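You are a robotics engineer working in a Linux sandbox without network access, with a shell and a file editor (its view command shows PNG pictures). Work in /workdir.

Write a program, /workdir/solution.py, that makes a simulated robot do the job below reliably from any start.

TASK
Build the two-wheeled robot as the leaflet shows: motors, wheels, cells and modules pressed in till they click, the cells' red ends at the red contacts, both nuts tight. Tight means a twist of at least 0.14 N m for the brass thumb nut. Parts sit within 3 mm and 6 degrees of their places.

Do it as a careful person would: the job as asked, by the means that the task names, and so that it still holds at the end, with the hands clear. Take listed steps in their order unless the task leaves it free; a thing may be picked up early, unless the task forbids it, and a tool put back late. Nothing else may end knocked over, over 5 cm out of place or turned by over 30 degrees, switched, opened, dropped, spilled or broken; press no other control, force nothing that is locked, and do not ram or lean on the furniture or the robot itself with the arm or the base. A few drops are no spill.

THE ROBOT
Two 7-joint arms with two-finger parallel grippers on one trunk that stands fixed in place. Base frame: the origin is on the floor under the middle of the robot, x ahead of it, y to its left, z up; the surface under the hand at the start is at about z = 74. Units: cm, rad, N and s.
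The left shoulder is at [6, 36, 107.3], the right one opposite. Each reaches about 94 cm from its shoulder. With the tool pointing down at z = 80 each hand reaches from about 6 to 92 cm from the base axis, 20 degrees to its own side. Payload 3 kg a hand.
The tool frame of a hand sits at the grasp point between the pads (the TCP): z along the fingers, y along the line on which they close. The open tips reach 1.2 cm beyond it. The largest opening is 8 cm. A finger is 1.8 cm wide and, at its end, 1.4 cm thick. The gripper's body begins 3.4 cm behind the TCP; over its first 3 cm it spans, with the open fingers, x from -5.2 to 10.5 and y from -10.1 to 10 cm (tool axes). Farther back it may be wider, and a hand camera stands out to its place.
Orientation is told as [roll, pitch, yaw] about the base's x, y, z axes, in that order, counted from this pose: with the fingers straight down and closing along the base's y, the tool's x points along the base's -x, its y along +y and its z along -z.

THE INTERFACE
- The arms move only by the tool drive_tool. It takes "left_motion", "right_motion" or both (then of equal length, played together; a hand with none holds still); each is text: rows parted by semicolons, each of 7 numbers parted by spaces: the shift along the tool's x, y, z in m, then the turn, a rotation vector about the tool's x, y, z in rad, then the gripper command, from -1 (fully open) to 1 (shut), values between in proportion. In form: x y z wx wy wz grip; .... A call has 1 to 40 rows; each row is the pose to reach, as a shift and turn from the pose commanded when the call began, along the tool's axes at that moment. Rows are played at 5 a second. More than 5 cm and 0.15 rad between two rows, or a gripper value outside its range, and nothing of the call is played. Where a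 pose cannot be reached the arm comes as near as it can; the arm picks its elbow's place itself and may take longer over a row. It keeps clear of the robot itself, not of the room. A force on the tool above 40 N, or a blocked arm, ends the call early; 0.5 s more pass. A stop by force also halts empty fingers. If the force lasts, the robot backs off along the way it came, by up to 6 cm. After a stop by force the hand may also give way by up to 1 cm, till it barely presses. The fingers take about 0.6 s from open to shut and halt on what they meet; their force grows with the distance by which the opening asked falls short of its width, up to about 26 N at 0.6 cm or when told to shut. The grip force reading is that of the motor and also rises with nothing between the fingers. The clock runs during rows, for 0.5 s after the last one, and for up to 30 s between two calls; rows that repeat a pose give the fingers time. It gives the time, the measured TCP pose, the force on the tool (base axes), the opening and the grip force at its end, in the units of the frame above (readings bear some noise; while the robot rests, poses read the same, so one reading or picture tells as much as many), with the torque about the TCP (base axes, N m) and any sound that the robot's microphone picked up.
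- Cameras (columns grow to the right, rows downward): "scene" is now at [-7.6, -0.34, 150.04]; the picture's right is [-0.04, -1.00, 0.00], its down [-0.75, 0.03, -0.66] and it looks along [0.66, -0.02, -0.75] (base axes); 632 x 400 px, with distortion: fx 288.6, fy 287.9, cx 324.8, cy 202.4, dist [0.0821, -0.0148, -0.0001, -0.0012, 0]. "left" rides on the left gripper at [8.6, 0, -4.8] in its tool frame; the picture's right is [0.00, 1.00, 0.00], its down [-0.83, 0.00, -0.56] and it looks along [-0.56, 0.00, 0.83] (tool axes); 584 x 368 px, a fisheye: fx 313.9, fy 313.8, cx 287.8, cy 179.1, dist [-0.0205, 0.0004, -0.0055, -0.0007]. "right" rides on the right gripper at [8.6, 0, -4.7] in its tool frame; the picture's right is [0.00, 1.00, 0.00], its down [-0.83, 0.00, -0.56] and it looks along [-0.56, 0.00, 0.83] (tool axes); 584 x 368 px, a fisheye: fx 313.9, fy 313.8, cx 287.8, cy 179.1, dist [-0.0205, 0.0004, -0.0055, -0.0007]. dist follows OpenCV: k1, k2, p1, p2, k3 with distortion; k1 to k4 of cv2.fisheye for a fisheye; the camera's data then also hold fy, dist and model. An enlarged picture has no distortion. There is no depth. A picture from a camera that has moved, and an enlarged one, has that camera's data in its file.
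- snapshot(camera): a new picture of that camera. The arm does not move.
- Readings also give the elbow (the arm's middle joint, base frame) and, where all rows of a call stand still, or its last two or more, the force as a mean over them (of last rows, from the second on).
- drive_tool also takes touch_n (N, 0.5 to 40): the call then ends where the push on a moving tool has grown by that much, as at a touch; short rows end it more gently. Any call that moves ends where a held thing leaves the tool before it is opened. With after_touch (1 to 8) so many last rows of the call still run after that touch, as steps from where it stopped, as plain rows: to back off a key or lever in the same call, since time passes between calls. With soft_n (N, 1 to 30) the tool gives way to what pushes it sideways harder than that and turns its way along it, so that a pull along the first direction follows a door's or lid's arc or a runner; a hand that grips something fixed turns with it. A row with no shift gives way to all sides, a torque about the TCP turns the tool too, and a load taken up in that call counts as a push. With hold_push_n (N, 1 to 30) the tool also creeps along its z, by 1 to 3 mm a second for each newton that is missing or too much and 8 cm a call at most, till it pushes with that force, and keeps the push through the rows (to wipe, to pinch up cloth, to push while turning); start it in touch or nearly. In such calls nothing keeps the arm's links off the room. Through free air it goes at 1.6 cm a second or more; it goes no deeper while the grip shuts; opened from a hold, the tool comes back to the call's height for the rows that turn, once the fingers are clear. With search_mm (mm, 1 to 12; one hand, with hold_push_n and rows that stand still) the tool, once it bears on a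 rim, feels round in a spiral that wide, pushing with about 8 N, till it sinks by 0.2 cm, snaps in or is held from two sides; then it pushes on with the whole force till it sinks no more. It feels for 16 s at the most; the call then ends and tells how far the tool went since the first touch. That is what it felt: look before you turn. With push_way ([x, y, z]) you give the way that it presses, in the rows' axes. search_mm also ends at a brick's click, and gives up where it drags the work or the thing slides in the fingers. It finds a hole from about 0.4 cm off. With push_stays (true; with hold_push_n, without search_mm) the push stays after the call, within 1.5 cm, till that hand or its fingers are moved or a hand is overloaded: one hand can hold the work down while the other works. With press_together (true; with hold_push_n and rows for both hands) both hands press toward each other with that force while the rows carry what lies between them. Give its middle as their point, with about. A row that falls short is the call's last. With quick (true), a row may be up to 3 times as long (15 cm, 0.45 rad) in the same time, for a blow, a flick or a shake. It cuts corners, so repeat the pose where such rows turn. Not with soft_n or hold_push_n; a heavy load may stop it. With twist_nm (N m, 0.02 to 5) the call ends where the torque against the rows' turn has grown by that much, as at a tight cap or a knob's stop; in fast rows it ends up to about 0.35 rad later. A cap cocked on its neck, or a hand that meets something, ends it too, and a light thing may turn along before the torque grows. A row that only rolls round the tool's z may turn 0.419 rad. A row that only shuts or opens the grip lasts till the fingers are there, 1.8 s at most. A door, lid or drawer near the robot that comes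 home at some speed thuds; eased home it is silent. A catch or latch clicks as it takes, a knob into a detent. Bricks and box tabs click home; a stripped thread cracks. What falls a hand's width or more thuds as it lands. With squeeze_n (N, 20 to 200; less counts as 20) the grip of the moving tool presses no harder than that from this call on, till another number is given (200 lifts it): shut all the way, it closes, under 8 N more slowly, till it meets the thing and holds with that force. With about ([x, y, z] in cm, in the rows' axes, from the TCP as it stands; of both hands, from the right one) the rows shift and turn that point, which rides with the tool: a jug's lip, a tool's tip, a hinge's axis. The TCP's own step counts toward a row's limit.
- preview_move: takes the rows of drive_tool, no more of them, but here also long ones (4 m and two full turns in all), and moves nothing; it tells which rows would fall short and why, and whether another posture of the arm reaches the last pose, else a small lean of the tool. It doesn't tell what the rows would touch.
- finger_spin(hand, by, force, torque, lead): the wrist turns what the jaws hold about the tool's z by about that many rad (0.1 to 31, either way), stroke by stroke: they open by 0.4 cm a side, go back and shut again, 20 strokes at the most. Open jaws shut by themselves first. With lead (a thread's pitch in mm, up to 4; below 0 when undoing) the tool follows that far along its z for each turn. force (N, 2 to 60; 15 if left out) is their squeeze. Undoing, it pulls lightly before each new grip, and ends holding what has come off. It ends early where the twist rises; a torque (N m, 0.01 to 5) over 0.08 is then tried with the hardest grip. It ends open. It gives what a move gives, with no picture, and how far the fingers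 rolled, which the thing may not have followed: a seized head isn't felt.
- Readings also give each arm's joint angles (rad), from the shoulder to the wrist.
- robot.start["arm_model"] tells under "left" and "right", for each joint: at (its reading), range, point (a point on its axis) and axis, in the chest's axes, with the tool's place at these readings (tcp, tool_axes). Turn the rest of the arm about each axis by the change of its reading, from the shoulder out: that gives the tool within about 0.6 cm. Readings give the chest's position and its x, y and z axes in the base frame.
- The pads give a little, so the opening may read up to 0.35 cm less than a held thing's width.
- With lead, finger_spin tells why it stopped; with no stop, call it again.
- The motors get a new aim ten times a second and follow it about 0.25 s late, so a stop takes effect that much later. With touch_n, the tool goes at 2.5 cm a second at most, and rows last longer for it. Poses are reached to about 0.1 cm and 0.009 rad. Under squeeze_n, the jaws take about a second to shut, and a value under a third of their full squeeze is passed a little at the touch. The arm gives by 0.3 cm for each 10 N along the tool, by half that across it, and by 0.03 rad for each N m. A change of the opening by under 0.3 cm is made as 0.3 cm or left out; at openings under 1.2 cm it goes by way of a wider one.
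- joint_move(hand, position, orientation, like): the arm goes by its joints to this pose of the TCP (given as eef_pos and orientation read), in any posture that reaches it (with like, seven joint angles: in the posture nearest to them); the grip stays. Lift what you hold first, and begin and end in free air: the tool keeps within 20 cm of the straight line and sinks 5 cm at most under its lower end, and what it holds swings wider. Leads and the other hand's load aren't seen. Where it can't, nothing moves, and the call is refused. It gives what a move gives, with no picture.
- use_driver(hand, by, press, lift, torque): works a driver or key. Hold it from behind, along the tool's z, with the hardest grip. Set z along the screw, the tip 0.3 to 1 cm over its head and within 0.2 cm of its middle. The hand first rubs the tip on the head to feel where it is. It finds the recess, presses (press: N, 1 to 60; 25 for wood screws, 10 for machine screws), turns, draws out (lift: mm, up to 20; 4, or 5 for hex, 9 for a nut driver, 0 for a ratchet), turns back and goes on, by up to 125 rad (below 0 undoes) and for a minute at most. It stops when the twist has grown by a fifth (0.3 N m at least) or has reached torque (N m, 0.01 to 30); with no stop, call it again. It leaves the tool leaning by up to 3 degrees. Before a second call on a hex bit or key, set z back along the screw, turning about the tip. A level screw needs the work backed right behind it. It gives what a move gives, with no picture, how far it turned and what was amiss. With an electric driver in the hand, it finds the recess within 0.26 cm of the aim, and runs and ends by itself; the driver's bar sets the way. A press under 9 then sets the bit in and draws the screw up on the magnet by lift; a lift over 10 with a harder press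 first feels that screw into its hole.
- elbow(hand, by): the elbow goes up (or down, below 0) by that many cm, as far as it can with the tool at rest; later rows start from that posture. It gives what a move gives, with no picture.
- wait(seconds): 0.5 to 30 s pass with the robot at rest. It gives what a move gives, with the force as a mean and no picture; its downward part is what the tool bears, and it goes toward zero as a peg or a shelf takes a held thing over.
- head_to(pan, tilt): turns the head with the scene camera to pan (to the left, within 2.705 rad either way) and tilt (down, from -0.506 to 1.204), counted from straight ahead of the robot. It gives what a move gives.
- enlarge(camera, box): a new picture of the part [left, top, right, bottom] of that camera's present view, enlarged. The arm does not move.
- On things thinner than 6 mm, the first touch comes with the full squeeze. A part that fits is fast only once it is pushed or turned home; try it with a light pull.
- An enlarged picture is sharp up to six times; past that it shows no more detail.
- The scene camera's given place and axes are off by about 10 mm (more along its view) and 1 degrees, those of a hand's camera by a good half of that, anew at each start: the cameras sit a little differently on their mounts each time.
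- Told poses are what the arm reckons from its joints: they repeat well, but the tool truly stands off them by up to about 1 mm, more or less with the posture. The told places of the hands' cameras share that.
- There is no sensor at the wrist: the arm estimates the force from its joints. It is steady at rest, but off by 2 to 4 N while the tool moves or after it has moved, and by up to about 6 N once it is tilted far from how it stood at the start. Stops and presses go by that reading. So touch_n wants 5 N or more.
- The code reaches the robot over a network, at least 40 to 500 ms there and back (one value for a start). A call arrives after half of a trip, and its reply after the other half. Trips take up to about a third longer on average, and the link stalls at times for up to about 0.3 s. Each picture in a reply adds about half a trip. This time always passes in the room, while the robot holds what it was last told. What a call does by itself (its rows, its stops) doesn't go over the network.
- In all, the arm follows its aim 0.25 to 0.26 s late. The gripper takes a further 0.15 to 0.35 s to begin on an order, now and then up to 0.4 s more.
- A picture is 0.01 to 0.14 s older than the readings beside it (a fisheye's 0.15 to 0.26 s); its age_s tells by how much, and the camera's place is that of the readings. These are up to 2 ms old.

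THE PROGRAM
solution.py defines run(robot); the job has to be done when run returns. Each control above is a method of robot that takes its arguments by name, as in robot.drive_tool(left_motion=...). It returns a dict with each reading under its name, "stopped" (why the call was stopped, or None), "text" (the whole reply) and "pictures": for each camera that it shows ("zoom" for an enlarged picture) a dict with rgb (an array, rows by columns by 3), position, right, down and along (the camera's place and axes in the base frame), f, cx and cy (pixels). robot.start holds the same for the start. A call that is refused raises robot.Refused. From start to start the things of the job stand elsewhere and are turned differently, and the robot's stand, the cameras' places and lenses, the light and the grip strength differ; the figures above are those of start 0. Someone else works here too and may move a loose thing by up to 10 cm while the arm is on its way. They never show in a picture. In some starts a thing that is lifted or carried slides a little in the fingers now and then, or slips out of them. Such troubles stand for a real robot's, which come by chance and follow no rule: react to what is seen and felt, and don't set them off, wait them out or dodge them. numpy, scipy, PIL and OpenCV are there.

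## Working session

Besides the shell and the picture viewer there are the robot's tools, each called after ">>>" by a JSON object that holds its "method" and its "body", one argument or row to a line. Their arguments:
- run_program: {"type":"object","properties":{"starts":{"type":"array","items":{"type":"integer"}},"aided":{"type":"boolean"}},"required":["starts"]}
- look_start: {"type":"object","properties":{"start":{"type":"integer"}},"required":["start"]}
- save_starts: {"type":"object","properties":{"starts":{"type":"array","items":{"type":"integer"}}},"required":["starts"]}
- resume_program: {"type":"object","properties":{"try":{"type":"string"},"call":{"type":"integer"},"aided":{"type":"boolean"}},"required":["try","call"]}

Start 0 reads:
time: 0.0
left_eef_pos: [62.04, 27.95, 109.89]
left_orientation: [0.0, 0.0, 0.002]
left_wrist_force: [0.0, 0.0, 0.0]
left_ft_torque: [0.0, 0.0, 0.0]
left_grip_width: 8.01
left_gripper_force: 0.0
left_joint angles: [0.079, 0.037, 0.065, 1.951, -0.002, 1.155, 0.147]
left_elbow: [15.31, 34.72, 138.59]
right_eef_pos: [57.71, -18.95, 105.33]
right_orientation: [0.0, 0.0, 0.0]
right_wrist_force: [0.0, 0.0, 0.0]
right_ft_torque: [0.0, 0.0, 0.0]
right_grip_width: 8.01
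right_gripper_force: 0.0
right_joint angles: [0.244, 0.009, 0.073, 2.107, -0.002, 1.026, 0.319]
right_elbow: [14.1, -33.4, 138.78]
chest position: [0.01, 0.02, 107.3]
chest axes: [[1.0, 0.0004, 0.0], [-0.0004, 1.0, 0.0], [0.0, 0.0, 1.0]]
head pan, tilt: [-0.038, 0.852]
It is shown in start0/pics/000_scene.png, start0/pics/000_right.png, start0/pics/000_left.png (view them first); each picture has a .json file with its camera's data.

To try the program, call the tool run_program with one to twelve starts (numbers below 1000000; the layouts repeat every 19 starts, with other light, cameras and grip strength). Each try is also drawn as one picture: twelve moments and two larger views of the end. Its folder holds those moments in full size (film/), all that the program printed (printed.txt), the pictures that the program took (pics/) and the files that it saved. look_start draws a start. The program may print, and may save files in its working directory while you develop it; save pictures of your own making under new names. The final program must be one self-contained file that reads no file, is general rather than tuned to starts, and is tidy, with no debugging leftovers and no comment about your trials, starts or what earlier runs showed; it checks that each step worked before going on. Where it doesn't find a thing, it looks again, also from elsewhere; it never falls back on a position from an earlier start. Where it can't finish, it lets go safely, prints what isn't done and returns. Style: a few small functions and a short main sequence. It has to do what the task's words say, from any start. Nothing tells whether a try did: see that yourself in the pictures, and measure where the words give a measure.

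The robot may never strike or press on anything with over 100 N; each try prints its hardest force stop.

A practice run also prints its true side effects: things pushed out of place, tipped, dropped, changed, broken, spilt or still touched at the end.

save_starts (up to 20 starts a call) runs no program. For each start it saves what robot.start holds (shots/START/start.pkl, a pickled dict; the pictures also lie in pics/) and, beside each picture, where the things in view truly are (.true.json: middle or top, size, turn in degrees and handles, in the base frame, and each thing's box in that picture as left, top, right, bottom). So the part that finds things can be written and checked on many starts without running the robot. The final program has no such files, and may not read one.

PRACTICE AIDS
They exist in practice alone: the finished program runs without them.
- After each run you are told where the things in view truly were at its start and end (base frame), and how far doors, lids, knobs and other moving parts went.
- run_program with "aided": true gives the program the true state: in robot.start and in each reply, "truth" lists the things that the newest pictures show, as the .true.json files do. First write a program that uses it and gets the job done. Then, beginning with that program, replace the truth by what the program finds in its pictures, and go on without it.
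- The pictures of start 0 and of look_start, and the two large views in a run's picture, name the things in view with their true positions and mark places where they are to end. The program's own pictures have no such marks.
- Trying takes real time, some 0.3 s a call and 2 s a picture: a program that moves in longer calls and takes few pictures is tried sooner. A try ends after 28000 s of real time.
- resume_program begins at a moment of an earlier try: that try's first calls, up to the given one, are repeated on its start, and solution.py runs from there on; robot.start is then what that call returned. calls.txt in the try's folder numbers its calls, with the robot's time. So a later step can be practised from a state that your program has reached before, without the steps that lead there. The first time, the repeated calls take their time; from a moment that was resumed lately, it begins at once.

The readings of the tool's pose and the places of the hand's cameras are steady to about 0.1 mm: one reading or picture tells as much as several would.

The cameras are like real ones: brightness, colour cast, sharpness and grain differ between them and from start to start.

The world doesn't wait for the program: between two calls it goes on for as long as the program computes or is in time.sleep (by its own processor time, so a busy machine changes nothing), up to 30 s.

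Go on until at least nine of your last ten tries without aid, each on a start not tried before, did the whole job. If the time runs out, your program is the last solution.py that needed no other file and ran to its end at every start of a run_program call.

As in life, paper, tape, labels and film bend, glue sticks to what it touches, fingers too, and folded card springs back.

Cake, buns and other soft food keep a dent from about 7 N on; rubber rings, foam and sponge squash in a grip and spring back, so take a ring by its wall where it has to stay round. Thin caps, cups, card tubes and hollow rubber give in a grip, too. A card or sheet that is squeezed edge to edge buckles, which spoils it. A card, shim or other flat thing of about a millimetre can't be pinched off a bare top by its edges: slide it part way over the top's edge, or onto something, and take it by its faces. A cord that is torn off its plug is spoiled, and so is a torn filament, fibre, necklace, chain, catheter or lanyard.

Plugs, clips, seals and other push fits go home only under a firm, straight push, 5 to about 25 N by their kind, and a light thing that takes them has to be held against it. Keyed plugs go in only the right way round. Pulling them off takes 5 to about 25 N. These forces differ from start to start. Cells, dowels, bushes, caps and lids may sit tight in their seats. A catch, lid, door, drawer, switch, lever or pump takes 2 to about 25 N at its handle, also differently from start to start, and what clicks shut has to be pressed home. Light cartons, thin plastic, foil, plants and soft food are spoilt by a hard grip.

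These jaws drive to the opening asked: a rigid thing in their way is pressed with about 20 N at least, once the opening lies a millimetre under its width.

```bash
cd /workdir; ls -laR . | head -50; nproc; free -g; python3 -c "import cv2, scipy, numpy; print(cv2.__version__, scipy.__version__, numpy.__version__)"; pip list 2>/dev/null
```

```text
.:
total 16
drwxr-xr-x  4 agent agent 4096 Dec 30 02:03 .
drwxr-xr-x 22 root  root  4096 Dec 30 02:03 ..
drwxr-xr-x  2 agent agent 4096 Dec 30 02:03 pics
drwxr-xr-x  3 agent agent 4096 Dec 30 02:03 start0

./pics:
total 8
drwxr-xr-x 2 agent agent 4096 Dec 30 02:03 .
drwxr-xr-x 4 agent agent 4096 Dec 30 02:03 ..

./start0:
total 12
drwxr-xr-x 3 agent agent 4096 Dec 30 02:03 .
drwxr-xr-x 4 agent agent 4096 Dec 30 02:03 ..
drwxr-xr-x 2 agent agent 4096 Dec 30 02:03 pics

./start0/pics:
total 956
drwxr-xr-x 2 agent agent   4096 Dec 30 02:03 .
drwxr-xr-x 3 agent agent   4096 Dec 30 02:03 ..
-rw-r--r-- 1 agent agent    272 Jan  1  1970 000_left.json
-rw-r--r-- 1 agent agent 303237 Jan  1  1970 000_left.png
-rw-r--r-- 1 agent agent    269 Jan  1  1970 000_right.json
-rw-r--r-- 1 agent agent 324365 Jan  1  1970 000_right.png
-rw-r--r-- 1 agent agent    276 Jan  1  1970 000_scene.json
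-rw-r--r-- 1 agent agent 321246 Jan  1  1970 000_scene.png
2
               total        used        free      shared  buff/cache   available
Mem:               3           0           3           0           0           3
Swap:              0           0           0
4.12.0 1.16.1 2.3.5
```

View /workdir/start0/pics/000_scene.png

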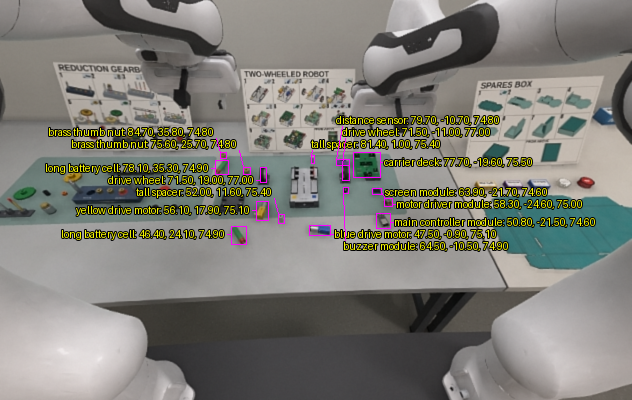

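View /workdir/start0/pics/000_right.png

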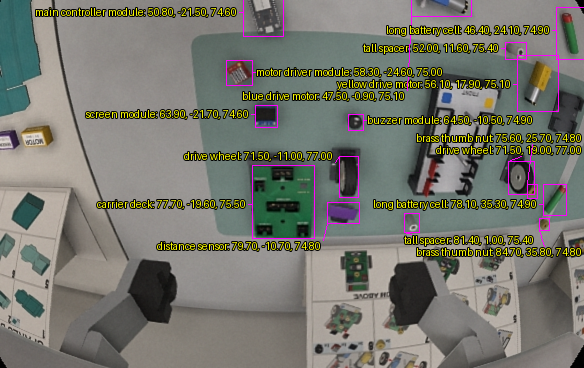

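View /workdir/start0/pics/000_left.png

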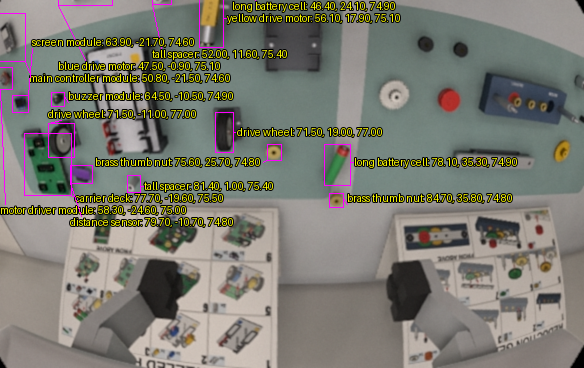

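```bash
cd /workdir; cat start0/pics/*.json; cat > solution.py <<'E'
import numpy as np, cv2
def run(robot):
    print(robot.start.keys())
    for k,v in robot.start.items():
        if k not in('pictures',): print(k, v)
    for b in ([235,62,365,160],[240,75,300,115],[295,75,358,115],[240,100,300,140],[295,100,358,140],[240,122,300,160],[295,122,358,160],[205,140,310,250],[290,140,405,250],[275,155,335,215]):
        r=robot.enlarge(camera='scene',box=b)
        print(r['text'], r['pictures']['zoom']['rgb'].shape)
E
```

```text
{"position": [53.43, 27.85, 114.67], "right": [-0.0022, 1.0, -0.0015], "down": [0.8273, 0.0027, 0.5618], "along": [0.5618, 0.0001, -0.8273], "f": 313.9, "cx": 287.8, "cy": 179.1, "fy": 313.8, "dist": [-0.0205, 0.0004, -0.0055, -0.0007], "model": "fisheye", "age_s": 0.197}{"position": [49.18, -18.92, 110.02], "right": [0.0, 1.0, -0.0012], "down": [0.8267, 0.0007, 0.5626], "along": [0.5626, -0.001, -0.8267], "f": 313.9, "cx": 287.8, "cy": 179.1, "fy": 313.8, "dist": [-0.0205, 0.0004, -0.0055, -0.0007], "model": "fisheye", "age_s": 0.195}{"position": [-7.6, -0.34, 150.04], "right": [-0.0378, -0.9993, 0.0], "down": [-0.7519, 0.0284, -0.6586], "along": [0.6582, -0.0249, -0.7525], "f": 288.6, "cx": 324.8, "cy": 202.4, "fy": 287.9, "dist": [0.0821, -0.0148, -0.0001, -0.0012, 0], "model": "radial", "age_s": 0.045}
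```

>>> {"method": "run_program", "body": {
  "starts": [0],
  "aided": true
}}

```text
start 0: the program ran to its end; ended at 1 s after 10 calls; force stops 0; side effects: none; picture: runs/001_start0/film.png
truly, at the start (base frame, cm): tall spacer middle [81.4, 1.0, 75.4], turned 143.0 degrees; tall spacer middle [52.0, 11.6, 75.4], turned -16.0 degrees; carrier deck middle [77.7, -19.6, 75.5], turned -90.0 degrees; yellow drive motor middle [56.1, 17.9, 75.1], turned -102.0 degrees; drive wheel middle [71.5, 19.0, 77.0], turned 90.0 degrees; blue drive motor middle [47.5, -0.9, 75.1], turned -11.0 degrees; drive wheel middle [71.5, -11.0, 77.0], turned 90.0 degrees; long battery cell middle [46.4, 24.1, 74.9], turned -146.0 degrees; long battery cell middle [78.1, 35.3, 74.9], turned 161.0 degrees; brass thumb nut middle [75.6, 25.7, 74.8], turned -127.0 degrees; brass thumb nut middle [84.7, 35.8, 74.8], turned 134.0 degrees; buzzer module middle [64.5, -10.5, 74.9], turned -103.0 degrees; main controller module middle [50.8, -21.5, 74.6], turned 14.0 degrees; motor driver module middle [58.3, -24.6, 75.0], turned -61.0 degrees; screen module middle [63.9, -21.7, 74.6], turned -90.0 degrees; distance sensor middle [79.7, -10.7, 74.8], turned -103.0 degrees
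truly, at the end (base frame, cm): tall spacer middle [81.4, 1.0, 75.4], turned 143.0 degrees; tall spacer middle [52.0, 11.6, 75.4], turned -16.0 degrees; carrier deck middle [77.7, -19.6, 75.5], turned -90.0 degrees; yellow drive motor middle [56.1, 17.9, 75.1], turned -102.0 degrees; drive wheel middle [71.5, 19.0, 77.0], turned 90.0 degrees; blue drive motor middle [47.5, -0.9, 75.1], turned -11.0 degrees; drive wheel middle [71.5, -11.0, 77.0], turned 90.0 degrees; long battery cell middle [46.4, 24.1, 74.9], turned -146.0 degrees; long battery cell middle [78.1, 35.3, 74.9], turned 161.0 degrees; brass thumb nut middle [75.6, 25.7, 74.8], turned -127.0 degrees; brass thumb nut middle [84.7, 35.8, 74.8], turned 134.0 degrees; buzzer module middle [64.5, -10.5, 74.9], turned -103.0 degrees; main controller module middle [50.8, -21.5, 74.6], turned 14.0 degrees; motor driver module middle [58.3, -24.6, 75.0], turned -61.0 degrees; screen module middle [63.9, -21.7, 74.6], turned -90.0 degrees; distance sensor middle [79.7, -10.7, 74.8], turned -103.0 degrees
24.6, 75.0], 'size': [2.2, 2.4, 2.0], 'yaw': -61.0, 'tilt': 0, 'foot_top_z': [74.0, 76.0]}, {'name': 'screen module', 'centre': [63.9, -21.7, 74.6], 'size': [2.7, 2.7, 1.2], 'yaw': -90.0, 'tilt': 0, 'foot_top_z': [74.0, 75.2]}, {'name': 'distance sensor', 'centre': [79.7, -10.7, 74.8], 'size': [4.5, 1.5, 2.9], 'yaw': -103.0, 'tilt': 90, 'foot_top_z': [74.0, 75.5]}]
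arm_model {'left': {'at': [0.07837, 0.03578, 0.06545, 1.95145, -0.00192, 1.15471, 0.14661], 'range': [[-2.86234, 2.86234], [-1.72788, 1.72788], [-2.86234, 2.86234], [0.10472, 3.03687], [-2.86234, 2.86234], [-0.57596, 3.12414], [-3.64774, 2.07694]], 'point': [[6.0, 36.0, 0.0], [6.0, 36.0, 0.0], [7.13, 35.91, 31.58], [15.29, 34.73, 31.28], [53.34, 29.2, 23.3], [53.34, 29.2, 23.3], [62.05, 27.93, 12.59]], 'axis': [[0.0, 0.0, -1.0], [0.0783, 0.9969, 0.0], [-0.0357, 0.0028, -0.9994], [0.1433, 0.9897, -0.0023], [-0.905, 0.132, 0.4045], [0.144, 0.9896, -0.0006], [0.0005, 0.0005, 1.0]], 'slides': [False, False, False, False, False, False, False], 'tcp': [62.04, 27.92, 2.59], 'tool_axes': [[-1.0, -0.0021, 0.0005], [-0.0021, 1.0, -0.0005], [-0.0005, -0.0005, -1.0]]}, 'right': {'at': [0.2447, 0.00785, 0.0733, 2.10731, -0.00087, 1.02625, 0.31852], 'range': [[-2.86234, 2.86234], [-1.72788, 1.72788], [-2.86234, 2.86234], [0.10472, 3.03687], [-2.86234, 2.86234], [-0.57596, 3.12414], [-3.64774, 2.07694]], 'point': [[6.0, -36.0, 0.0], [6.0, -36.0, 0.0], [6.24, -35.94, 31.6], [14.08, -33.36, 31.53], [49.33, -21.74, 18.71], [49.33, -21.74, 18.71], [57.69, -18.98, 8.01]], 'axis': [[0.0, 0.0, 1.0], [-0.2423, 0.9702, 0.0], [0.0076, 0.0019, 1.0], [-0.3128, 0.9498, 0.0006], [0.8125, 0.2679, -0.5178], [-0.3132, 0.9497, -0.0002], [0.0003, -0.0001, -1.0]], 'slides': [False, False, False, False, False, False, False], 'tcp': [57.7, -18.99, -1.99], 'tool_axes': [[-1.0, 0.0, -0.0003], [0.0, 1.0, -0.0001], [0.0003, -0.0001, -1.0]]}}
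4.12 times; it has an f, cx and cy of its own (396, 632, 3)
10.04 times; it has an f, cx and cy of its own (396, 632, 3)
10.11 times; it has an f, cx and cy of its own (396, 632, 3)
9.98 times; it has an f, cx and cy of its own (396, 632, 3)
10.06 times; it has an f, cx and cy of its own (396, 632, 3)
10.44 times; it has an f, cx and cy of its own (396, 632, 3)
10.06 times; it has an f, cx and cy of its own (396, 632, 3)
3.60 times; it has an f, cx and cy of its own (396, 632, 3)
3.60 times; it has an f, cx and cy of its own (396, 632, 3)
6.59 times; it has an f, cx and cy of its own (396, 632, 3)
```

>>> {"method": "save_starts", "body": {
  "starts": [0,1,2,3,4,5,6,7,8,9,10,11,12,13,14,15,16,17,18]
}}

```text
shots/0: start.pkl, pics/000_scene.true.json, pics/000_right.true.json, pics/000_left.true.json
shots/1: start.pkl, pics/000_scene.true.json, pics/000_right.true.json, pics/000_left.true.json
shots/2: start.pkl, pics/000_scene.true.json, pics/000_right.true.json, pics/000_left.true.json
shots/3: start.pkl, pics/000_scene.true.json, pics/000_right.true.json, pics/000_left.true.json
shots/4: start.pkl, pics/000_scene.true.json, pics/000_right.true.json, pics/000_left.true.json
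shots/5: start.pkl, pics/000_scene.true.json, pics/000_right.true.json, pics/000_left.true.json
shots/6: start.pkl, pics/000_scene.true.json, pics/000_right.true.json, pics/000_left.true.json
shots/7: start.pkl, pics/000_scene.true.json, pics/000_right.true.json, pics/000_left.true.json
shots/8: start.pkl, pics/000_scene.true.json, pics/000_right.true.json, pics/000_left.true.json
shots/9: start.pkl, pics/000_scene.true.json, pics/000_right.true.json, pics/000_left.true.json
shots/10: start.pkl, pics/000_scene.true.json, pics/000_right.true.json, pics/000_left.true.json
shots/11: start.pkl, pics/000_scene.true.json, pics/000_right.true.json, pics/000_left.true.json
shots/12: start.pkl, pics/000_scene.true.json, pics/000_right.true.json, pics/000_left.true.json
shots/13: start.pkl, pics/000_scene.true.json, pics/000_right.true.json, pics/000_left.true.json
shots/14: start.pkl, pics/000_scene.true.json, pics/000_right.true.json, pics/000_left.true.json
shots/15: start.pkl, pics/000_scene.true.json, pics/000_right.true.json, pics/000_left.true.json
shots/16: start.pkl, pics/000_scene.true.json, pics/000_right.true.json, pics/000_left.true.json
shots/17: start.pkl, pics/000_scene.true.json, pics/000_right.true.json, pics/000_left.true.json
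shots/18: start.pkl, pics/000_scene.true.json, pics/000_right.true.json, pics/000_left.true.json
```

```bash
cd /workdir; ls -R runs | head -60; cat runs/001_start0/printed.txt | cut -c1-3000; cat runs/001_start0/calls.txt; ls shots/0 shots/0/pics; cat shots/0/pics/000_scene.true.json
```

```text
runs:
001_start0

runs/001_start0:
calls.txt
film
film.png
pics
printed.txt
solution.py

runs/001_start0/film:
00_0s.png
01_0s.png
02_0s.png
03_0s.png
04_0s.png
05_0s.png
06_1s.png
07_1s.png
08_1s.png
09_1s.png
10_1s.png
11_1s.png

runs/001_start0/pics:
000_left.json
000_left.png
000_right.json
000_right.png
000_scene.json
000_scene.png
001_zoom.json
001_zoom.png
002_zoom.json
002_zoom.png
003_zoom.json
003_zoom.png
004_zoom.json
004_zoom.png
005_zoom.json
005_zoom.png
006_zoom.json
006_zoom.png
007_zoom.json
007_zoom.png
008_zoom.json
008_zoom.png
009_zoom.json
009_zoom.png
010_zoom.json
010_zoom.png
dict_keys(['stopped', 'text', 'time', 'left_eef_pos', 'left_orientation', 'left_wrist_force', 'left_ft_torque', 'left_grip_width', 'left_gripper_force', 'left_joint angles', 'left_elbow', 'right_eef_pos', 'right_orientation', 'right_wrist_force', 'right_ft_torque', 'right_grip_width', 'right_gripper_force', 'right_joint angles', 'right_elbow', 'chest position', 'chest axes', 'head pan, tilt', 'truth', 'pictures', 'arm_model'])
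stopped None
text time: 0.0
left_eef_pos: [62.04, 27.95, 109.89]
left_orientation: [0.0, 0.0, 0.002]
left_wrist_force: [0.0, 0.0, 0.0]
left_ft_torque: [0.0, 0.0, 0.0]
left_grip_width: 8.01
left_gripper_force: 0.0
left_joint angles: [0.079, 0.037, 0.065, 1.951, -0.002, 1.155, 0.147]
left_elbow: [15.31, 34.72, 138.59]
right_eef_pos: [57.71, -18.95, 105.33]
right_orientation: [0.0, 0.0, 0.0]
right_wrist_force: [0.0, 0.0, 0.0]
right_ft_torque: [0.0, 0.0, 0.0]
right_grip_width: 8.01
right_gripper_force: 0.0
right_joint angles: [0.244, 0.009, 0.073, 2.107, -0.002, 1.026, 0.319]
right_elbow: [14.1, -33.4, 138.78]
chest position: [0.01, 0.02, 107.3]
chest axes: [[1.0, 0.0004, 0.0], [-0.0004, 1.0, 0.0], [0.0, 0.0, 1.0]]
head pan, tilt: [-0.038, 0.852]
time 0.0
left_eef_pos [62.04, 27.95, 109.89]
left_orientation [0.0, 0.0, 0.002]
left_wrist_force [0.0, 0.0, 0.0]
left_ft_torque [0.0, 0.0, 0.0]
left_grip_width 8.01
left_gripper_force 0.0
left_joint angles [0.079, 0.037, 0.065, 1.951, -0.002, 1.155, 0.147]
left_elbow [15.31, 34.72, 138.59]
right_eef_pos [57.71, -18.95, 105.33]
right_orientation [0.0, 0.0, 0.0]
right_wrist_force [0.0, 0.0, 0.0]
right_ft_torque [0.0, 0.0, 0.0]
right_grip_width 8.01
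right_gripper_force 0.0
right_joint angles [0.244, 0.009, 0.073, 2.107, -0.002, 1.026, 0.319]
right_elbow [14.1, -33.4, 138.78]
chest position [0.01, 0.02, 107.3]
chest axes [[1.0, 0.0004, 0.0], [-0.0004, 1.0, 0.0], [0.0, 0.0, 1.0]]
head pan, tilt [-0.038, 0.852]
truth [{'name': 'tall spacer', 'centre': [81.4, 1.0, 75.4], 'size': [1.4, 1.4, 2.8], 'yaw': 143.0, 'tilt': 0, 'foot_top_z': [74.0, 76.8]}, {'name': 'tall spacer', 'centre': [52.0, 11.6, 75.4], 'size': [1.4, 1.4, 2.8], 'yaw': -16.0, 'tilt': 0, 'foot_top_z': [74.0, 76.8]}, {'name': 'carrier deck', 'centre': [77.7, -19.6, 75.5], 'size': [8.8, 12.4, 0.9], 'yaw': -90.0, 'tilt': 7, 'foot_top_z': [74.3, 76.7]}, {'name': 'yellow drive motor', 'centre': [56.1, 17.9, 75.1], 'size': [1.9, 6.5, 2.2], 'yaw': -102.0, 'tilt': 0, 'foot_top_z': [74.0, 76.2]}, {'name': 'drive wheel', 'centre': [71.5, 19.0, 77.0], 'size': [5.4, 5.4, 1.6], 'yaw': 90.0, 'tilt': 90, 'foot_top_z': [74.3, 79.7]}, {'name': 'blue drive motor', 'centre': [47.5, -0.9, 75.1], 'size': [1.9, 6.5, 2.2], 'yaw': -11.0, 'tilt': 0, 'foot_top_z': [74.0, 76.2]}, {'name': 'drive wheel', 'centre': [71.5, -11.0, 77.0], 'size': [5.4, 5.4, 1.6], 'yaw': 90.0, 'tilt': 90, 'foot_top_z': [74.3, 79.7]}, {'name': 'long battery cell', 'centre': [46.4, 24.1, 74.9], 'size': [6.5, 1.8, 1.8], 'yaw': -146.0, 'tilt': 0, 'foot_top_z': [74.0, 75.8]}, {'name': 'long battery cell', 'centre': [78.1, 35.3, 74.9], 'size': [6.5, 1.8, 1.8], 'yaw': 161.0, 'tilt': 0, 'foot_top_z': [74.0, 75.8]}, {'name': 'brass thumb nut', 'centre': [75.6, 25.7, 74.8], 'size': [2.2, 2.2, 1.6], 'yaw': -127.0, 'tilt': 0, 'foot_top_z': [74.0, 75.6]}, {'name': 'brass thumb nut', 'centre': [84.7, 35.8, 74.8], 'size': [2.2, 2.2, 1.6], 'yaw': 134.0, 'tilt': 0, 'foot_top_z': [74.0, 75.6]}, {'name': 'buzzer module', 'centre':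 [64.5, -10.5, 74.9], 'size': [1.8, 1.8, 1.8], 'yaw': -103.0, 'tilt': 0, 'foot_top_z': [74.0, 75.8]}, {'name': 'main controller module', 'centre': [50.8, -21.5, 74.6], 'size': [5.6, 2.8, 1.3], 'yaw': 14.0, 'tilt': 0, 'foot_top_z': [74.0, 75.3]}, {'name': 'motor driver module', 'centre': [58.3, -24.6, 75.0], 'size': [2.2, 2.4, 2.0], 'yaw': -61.0, 'tilt': 0, 'foot_top_z': [74.0, 76.0]}, {'name': 'screen module', 'centre': [63.9, -21.7, 74.6], 'size': [2.7, 2.7, 1.2], 'yaw': -90.0, 'tilt': 0, 'foot_top_z': [74.0, 75.2]}, {'name': 'distance sensor', 'centre': [79.7, -10.7, 74.8], 'size': [4.5, 1.5, 2.9], 'yaw': -103.0, 'tilt': 90, 'foot_top_z': [74.0, 75.5]}]
arm_model {'left': {'at': [0.07837, 0.03578, 0.06545, 1.95145, -0.00192, 1.15471, 0.14661], 'range': [[-2.86234, 2.86234], [-1.72788, 1.72788], [-2.86234, 2.86234], [0.10472, 3.03687], [-2.86234, 2.86234], [-0.57596, 3.12414], [-3.64774, 2.07694]], 'point': [[6.0, 36.0, 0.0], [6.0, 36.0, 0.0], [7.13, 35.91, 31.58], [15.29, 34.73, 31.28], [53.34, 29.2, 23.3], [53.34, 29.2, 23.3], [62.05, 27.93, 12.59]], 'axis': [[0.0, 0.0, -1.0], [0.0783, 0.9969, 0.0], [-0.0357, 0.0028, -0.9994], [0.1433, 0.9897, -0.0023], [-0.905, 0.132, 0.4045], [0.144, 0.9896, -0.0006], [0.0005, 0.0005, 1.0]], 'slides': [False, False, False, False, False, False, False], 'tcp': [62.04, 27.92, 2.59], 'tool_axes': [[-1.0, -0.0021, 0.0005], [-0.0021, 1.0, -0.0005], [-0.0005, -0.0005, -1.0]]}, 'right': {'at': [0.2447, 0.00785, 0.0733, 2.10731, -0.00087, 1.02625, 0.31852], 'range': [[-2.86234, 2.86234], [-1.72788, 1.72788], [-2.86234, 2.86234], [0.10472, 3.03687], [-2.86234, 2.86234], [-0.57596, 3.12414], [-3.64774, 2.07694]], 'point': [[6.0, -36.0, 0.0], [6.0, -36.0, 0.0], [6.24, -35.94, 31.6], [14.08, -33.36, 31.53], [49.33, -21.74, 18.71], [49.33, -21.74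, 18.71], [57.69, -18.98, 8.01]], 'axis': [[0.0, 0.0, 1.0], [-0.2423, 0.9702, 0.0], [0.0076, 0.0019, 1.0], [-0.3128, 0.9498, 0.0006], [0.8125, 0.2679, -0.5178], [-0.3132, 0.9497, -0.0002], [0.0003, -0.0001, -1.0]], 'slides': [False, False, False, False, False, False, False], 'tcp': [57.7, -18.99, -1.99], 'tool_axes': [[-1.0, 0.0, -0.0003], [0.0, 1.0, -0.0001], [0.0003, -0.0001, -1.0]]}}
4.12 times; it has an f, cx and cy of its own (396, 632, 3)
10.04 times; it has an f, cx and cy of its own (396, 632, 3)
10.11 times; it has an f, cx and cy of its own (396, 632, 3)
9.98 times; it has an f, cx and cy of its own (396, 632, 3)
10.06 times; it has an f, cx and cy of its own (396, 632, 3)
10.44 times; it has an f, cx and cy of its own (396, 632, 3)
10.06 times; it has an f, cx and cy of its own (396, 632, 3)
3.60 times; it has an f, cx and cy of its own (396, 632, 3)
3.60 times; it has an f, cx and cy of its own (396, 632, 3)
6.59 times; it has an f, cx and cy of its own (396, 632, 3)
1 0.1 s enlarge
2 0.2 s enlarge
3 0.4 s enlarge
4 0.5 s enlarge
5 0.7 s enlarge
6 0.8 s enlarge
7 0.9 s enlarge
8 1.1 s enlarge
9 1.2 s enlarge
10 1.4 s enlarge
shots/0:
pics
start.pkl

shots/0/pics:
000_left.json
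000_left.png
000_left.true.json
000_right.json
000_right.png
000_right.true.json
000_scene.json
000_scene.png
000_scene.true.json
{"time_s": 0.0, "things": [{"name": "tall spacer", "centre": [81.4, 1.0, 75.4], "size": [1.4, 1.4, 2.8], "yaw": 143.0, "tilt": 0, "foot_top_z": [74.0, 76.8], "box": [311, 155, 314, 163]}, {"name": "tall spacer", "centre": [52.0, 11.6, 75.4], "size": [1.4, 1.4, 2.8], "yaw": -16.0, "tilt": 0, "foot_top_z": [74.0, 76.8], "box": [278, 214, 284, 223]}, {"name": "carrier deck", "centre": [77.7, -19.6, 75.5], "size": [8.8, 12.4, 0.9], "yaw": -90.0, "tilt": 7, "foot_top_z": [74.3, 76.7], "box": [353, 152, 380, 177]}, {"name": "yellow drive motor", "centre": [56.1, 17.9, 75.1], "size": [1.9, 6.5, 2.2], "yaw": -102.0, "tilt": 0, "foot_top_z": [74.0, 76.2], "box": [256, 201, 268, 220]}, {"name": "drive wheel", "centre": [71.5, 19.0, 77.0], "size": [5.4, 5.4, 1.6], "yaw": 90.0, "tilt": 90, "foot_top_z": [74.3, 79.7], "box": [260, 167, 266, 182]}, {"name": "blue drive motor", "centre": [47.5, -0.9, 75.1], "size": [1.9, 6.5, 2.2], "yaw": -11.0, "tilt": 0, "foot_top_z": [74.0, 76.2], "box": [309, 225, 330, 235]}, {"name": "drive wheel", "centre": [71.5, -11.0, 77.0], "size": [5.4, 5.4, 1.6], "yaw": 90.0, "tilt": 90, "foot_top_z": [74.3, 79.7], "box": [342, 165, 349, 180]}, {"name": "long battery cell", "centre": [46.4, 24.1, 74.9], "size": [6.5, 1.8, 1.8], "yaw": -146.0, "tilt": 0, "foot_top_z": [74.0, 75.8], "box": [231, 226, 246, 244]}, {"name": "long battery cell", "centre": [78.1, 35.3, 74.9], "size": [6.5, 1.8, 1.8], "yaw": 161.0, "tilt": 0, "foot_top_z": [74.0, 75.8], "box": [215, 160, 228, 174]}, {"name": "brass thumb nut", "centre": [75.6, 25.7, 74.8], "size": [2.2, 2.2, 1.6], "yaw": -127.0, "tilt": 0, "foot_top_z": [74.0, 75.6], "box": [243, 167, 250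, 174]}, {"name": "brass thumb nut", "centre": [84.7, 35.8, 74.8], "size": [2.2, 2.2, 1.6], "yaw": 134.0, "tilt": 0, "foot_top_z": [74.0, 75.6], "box": [220, 152, 226, 158]}, {"name": "buzzer module", "centre": [64.5, -10.5, 74.9], "size": [1.8, 1.8, 1.8], "yaw": -103.0, "tilt": 0, "foot_top_z": [74.0, 75.8], "box": [343, 187, 348, 193]}, {"name": "main controller module", "centre": [50.8, -21.5, 74.6], "size": [5.6, 2.8, 1.3], "yaw": 14.0, "tilt": 0, "foot_top_z": [74.0, 75.3], "box": [376, 213, 390, 228]}, {"name": "motor driver module", "centre": [58.3, -24.6, 75.0], "size": [2.2, 2.4, 2.0], "yaw": -61.0, "tilt": 0, "foot_top_z": [74.0, 76.0], "box": [384, 198, 392, 206]}, {"name": "screen module", "centre": [63.9, -21.7, 74.6], "size": [2.7, 2.7, 1.2], "yaw": -90.0, "tilt": 0, "foot_top_z": [74.0, 75.2], "box": [372, 188, 381, 194]}, {"name": "distance sensor", "centre": [79.7, -10.7, 74.8], "size": [4.5, 1.5, 2.9], "yaw": -103.0, "tilt": 90, "foot_top_z": [74.0, 75.5], "box": [336, 159, 349, 165]}]}
```

View /workdir/runs/001_start0/film.png

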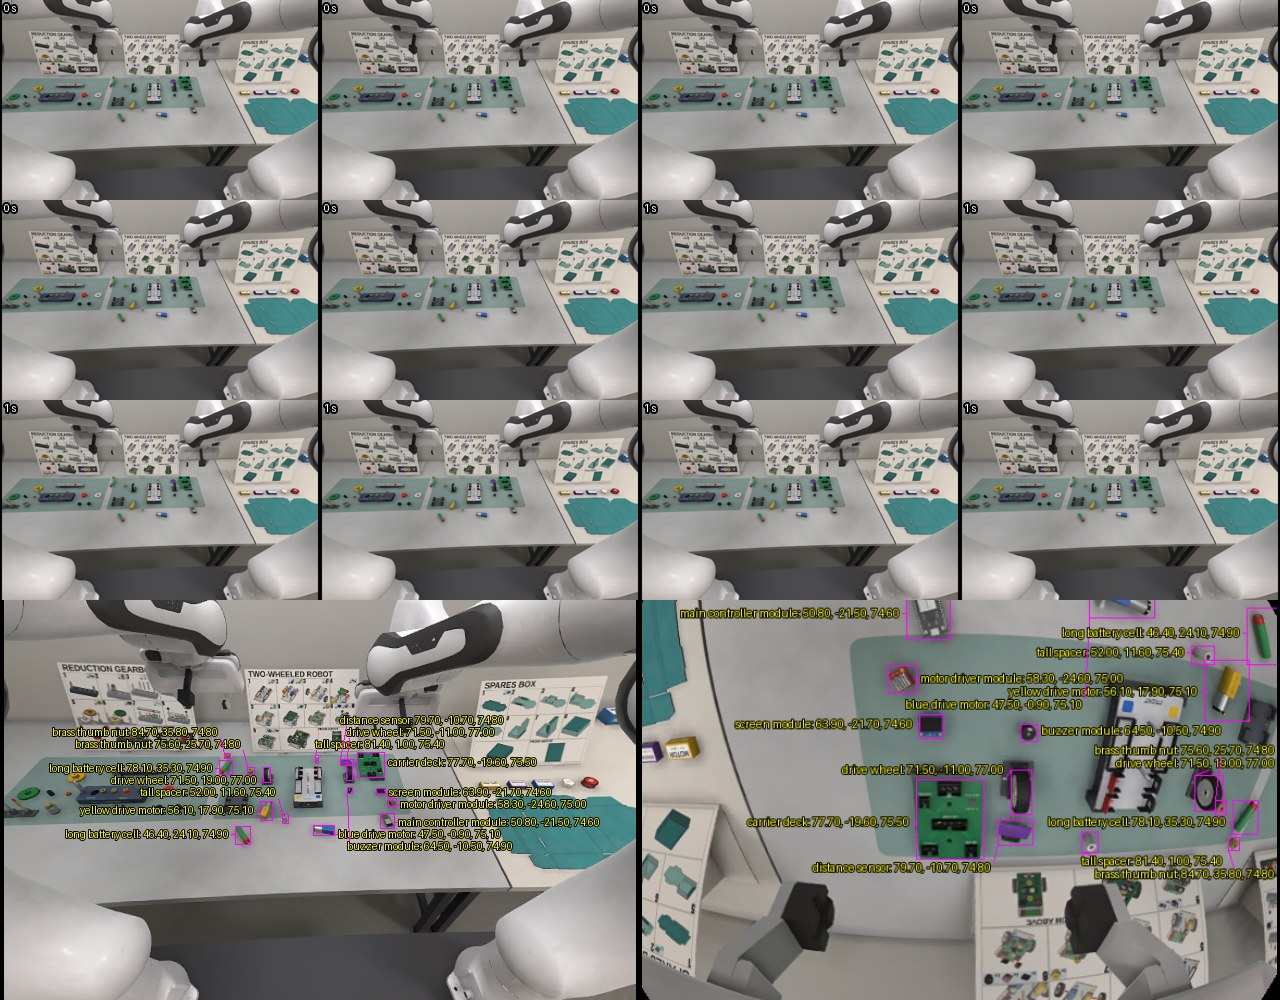

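```bash
cd /workdir; mkdir -p v; cat > mont.py <<'E'
import sys, cv2, numpy as np
def mont(files,out,cols=2,scale=1.0):
    ims=[cv2.imread(f) if isinstance(f,str) else f for f in files]
    ims=[cv2.resize(i,None,fx=scale,fy=scale,interpolation=cv2.INTER_CUBIC if scale>1 else cv2.INTER_AREA) for i in ims]
    h=max(i.shape[0] for i in ims); w=max(i.shape[1] for i in ims)
    rows=(len(ims)+cols-1)//cols
    M=np.zeros((rows*h,cols*w,3),np.uint8)
    for k,i in enumerate(ims):
        M[k//cols*h:k//cols*h+i.shape[0],k%cols*w:k%cols*w+i.shape[1]]=i
    cv2.imwrite(out,M)
if __name__=='__main__':
    mont(sys.argv[4:],sys.argv[1],int(sys.argv[2]),float(sys.argv[3]))
E
p=runs/001_start0/pics; python3 mont.py v/a.png 2 1 $p/001_zoom.png $p/008_zoom.png $p/009_zoom.png $p/010_zoom.png; cat $p/001_zoom.json
```

```text
{"position": [-7.6, -0.33, 150.04], "right": [-0.0382, -0.9993, 0.0], "down": [-0.7519, 0.0287, -0.6586], "along": [0.6581, -0.0251, -0.7525], "f": 1188.9, "cx": 416.3, "cy": 569.2, "age_s": 0.045}
```

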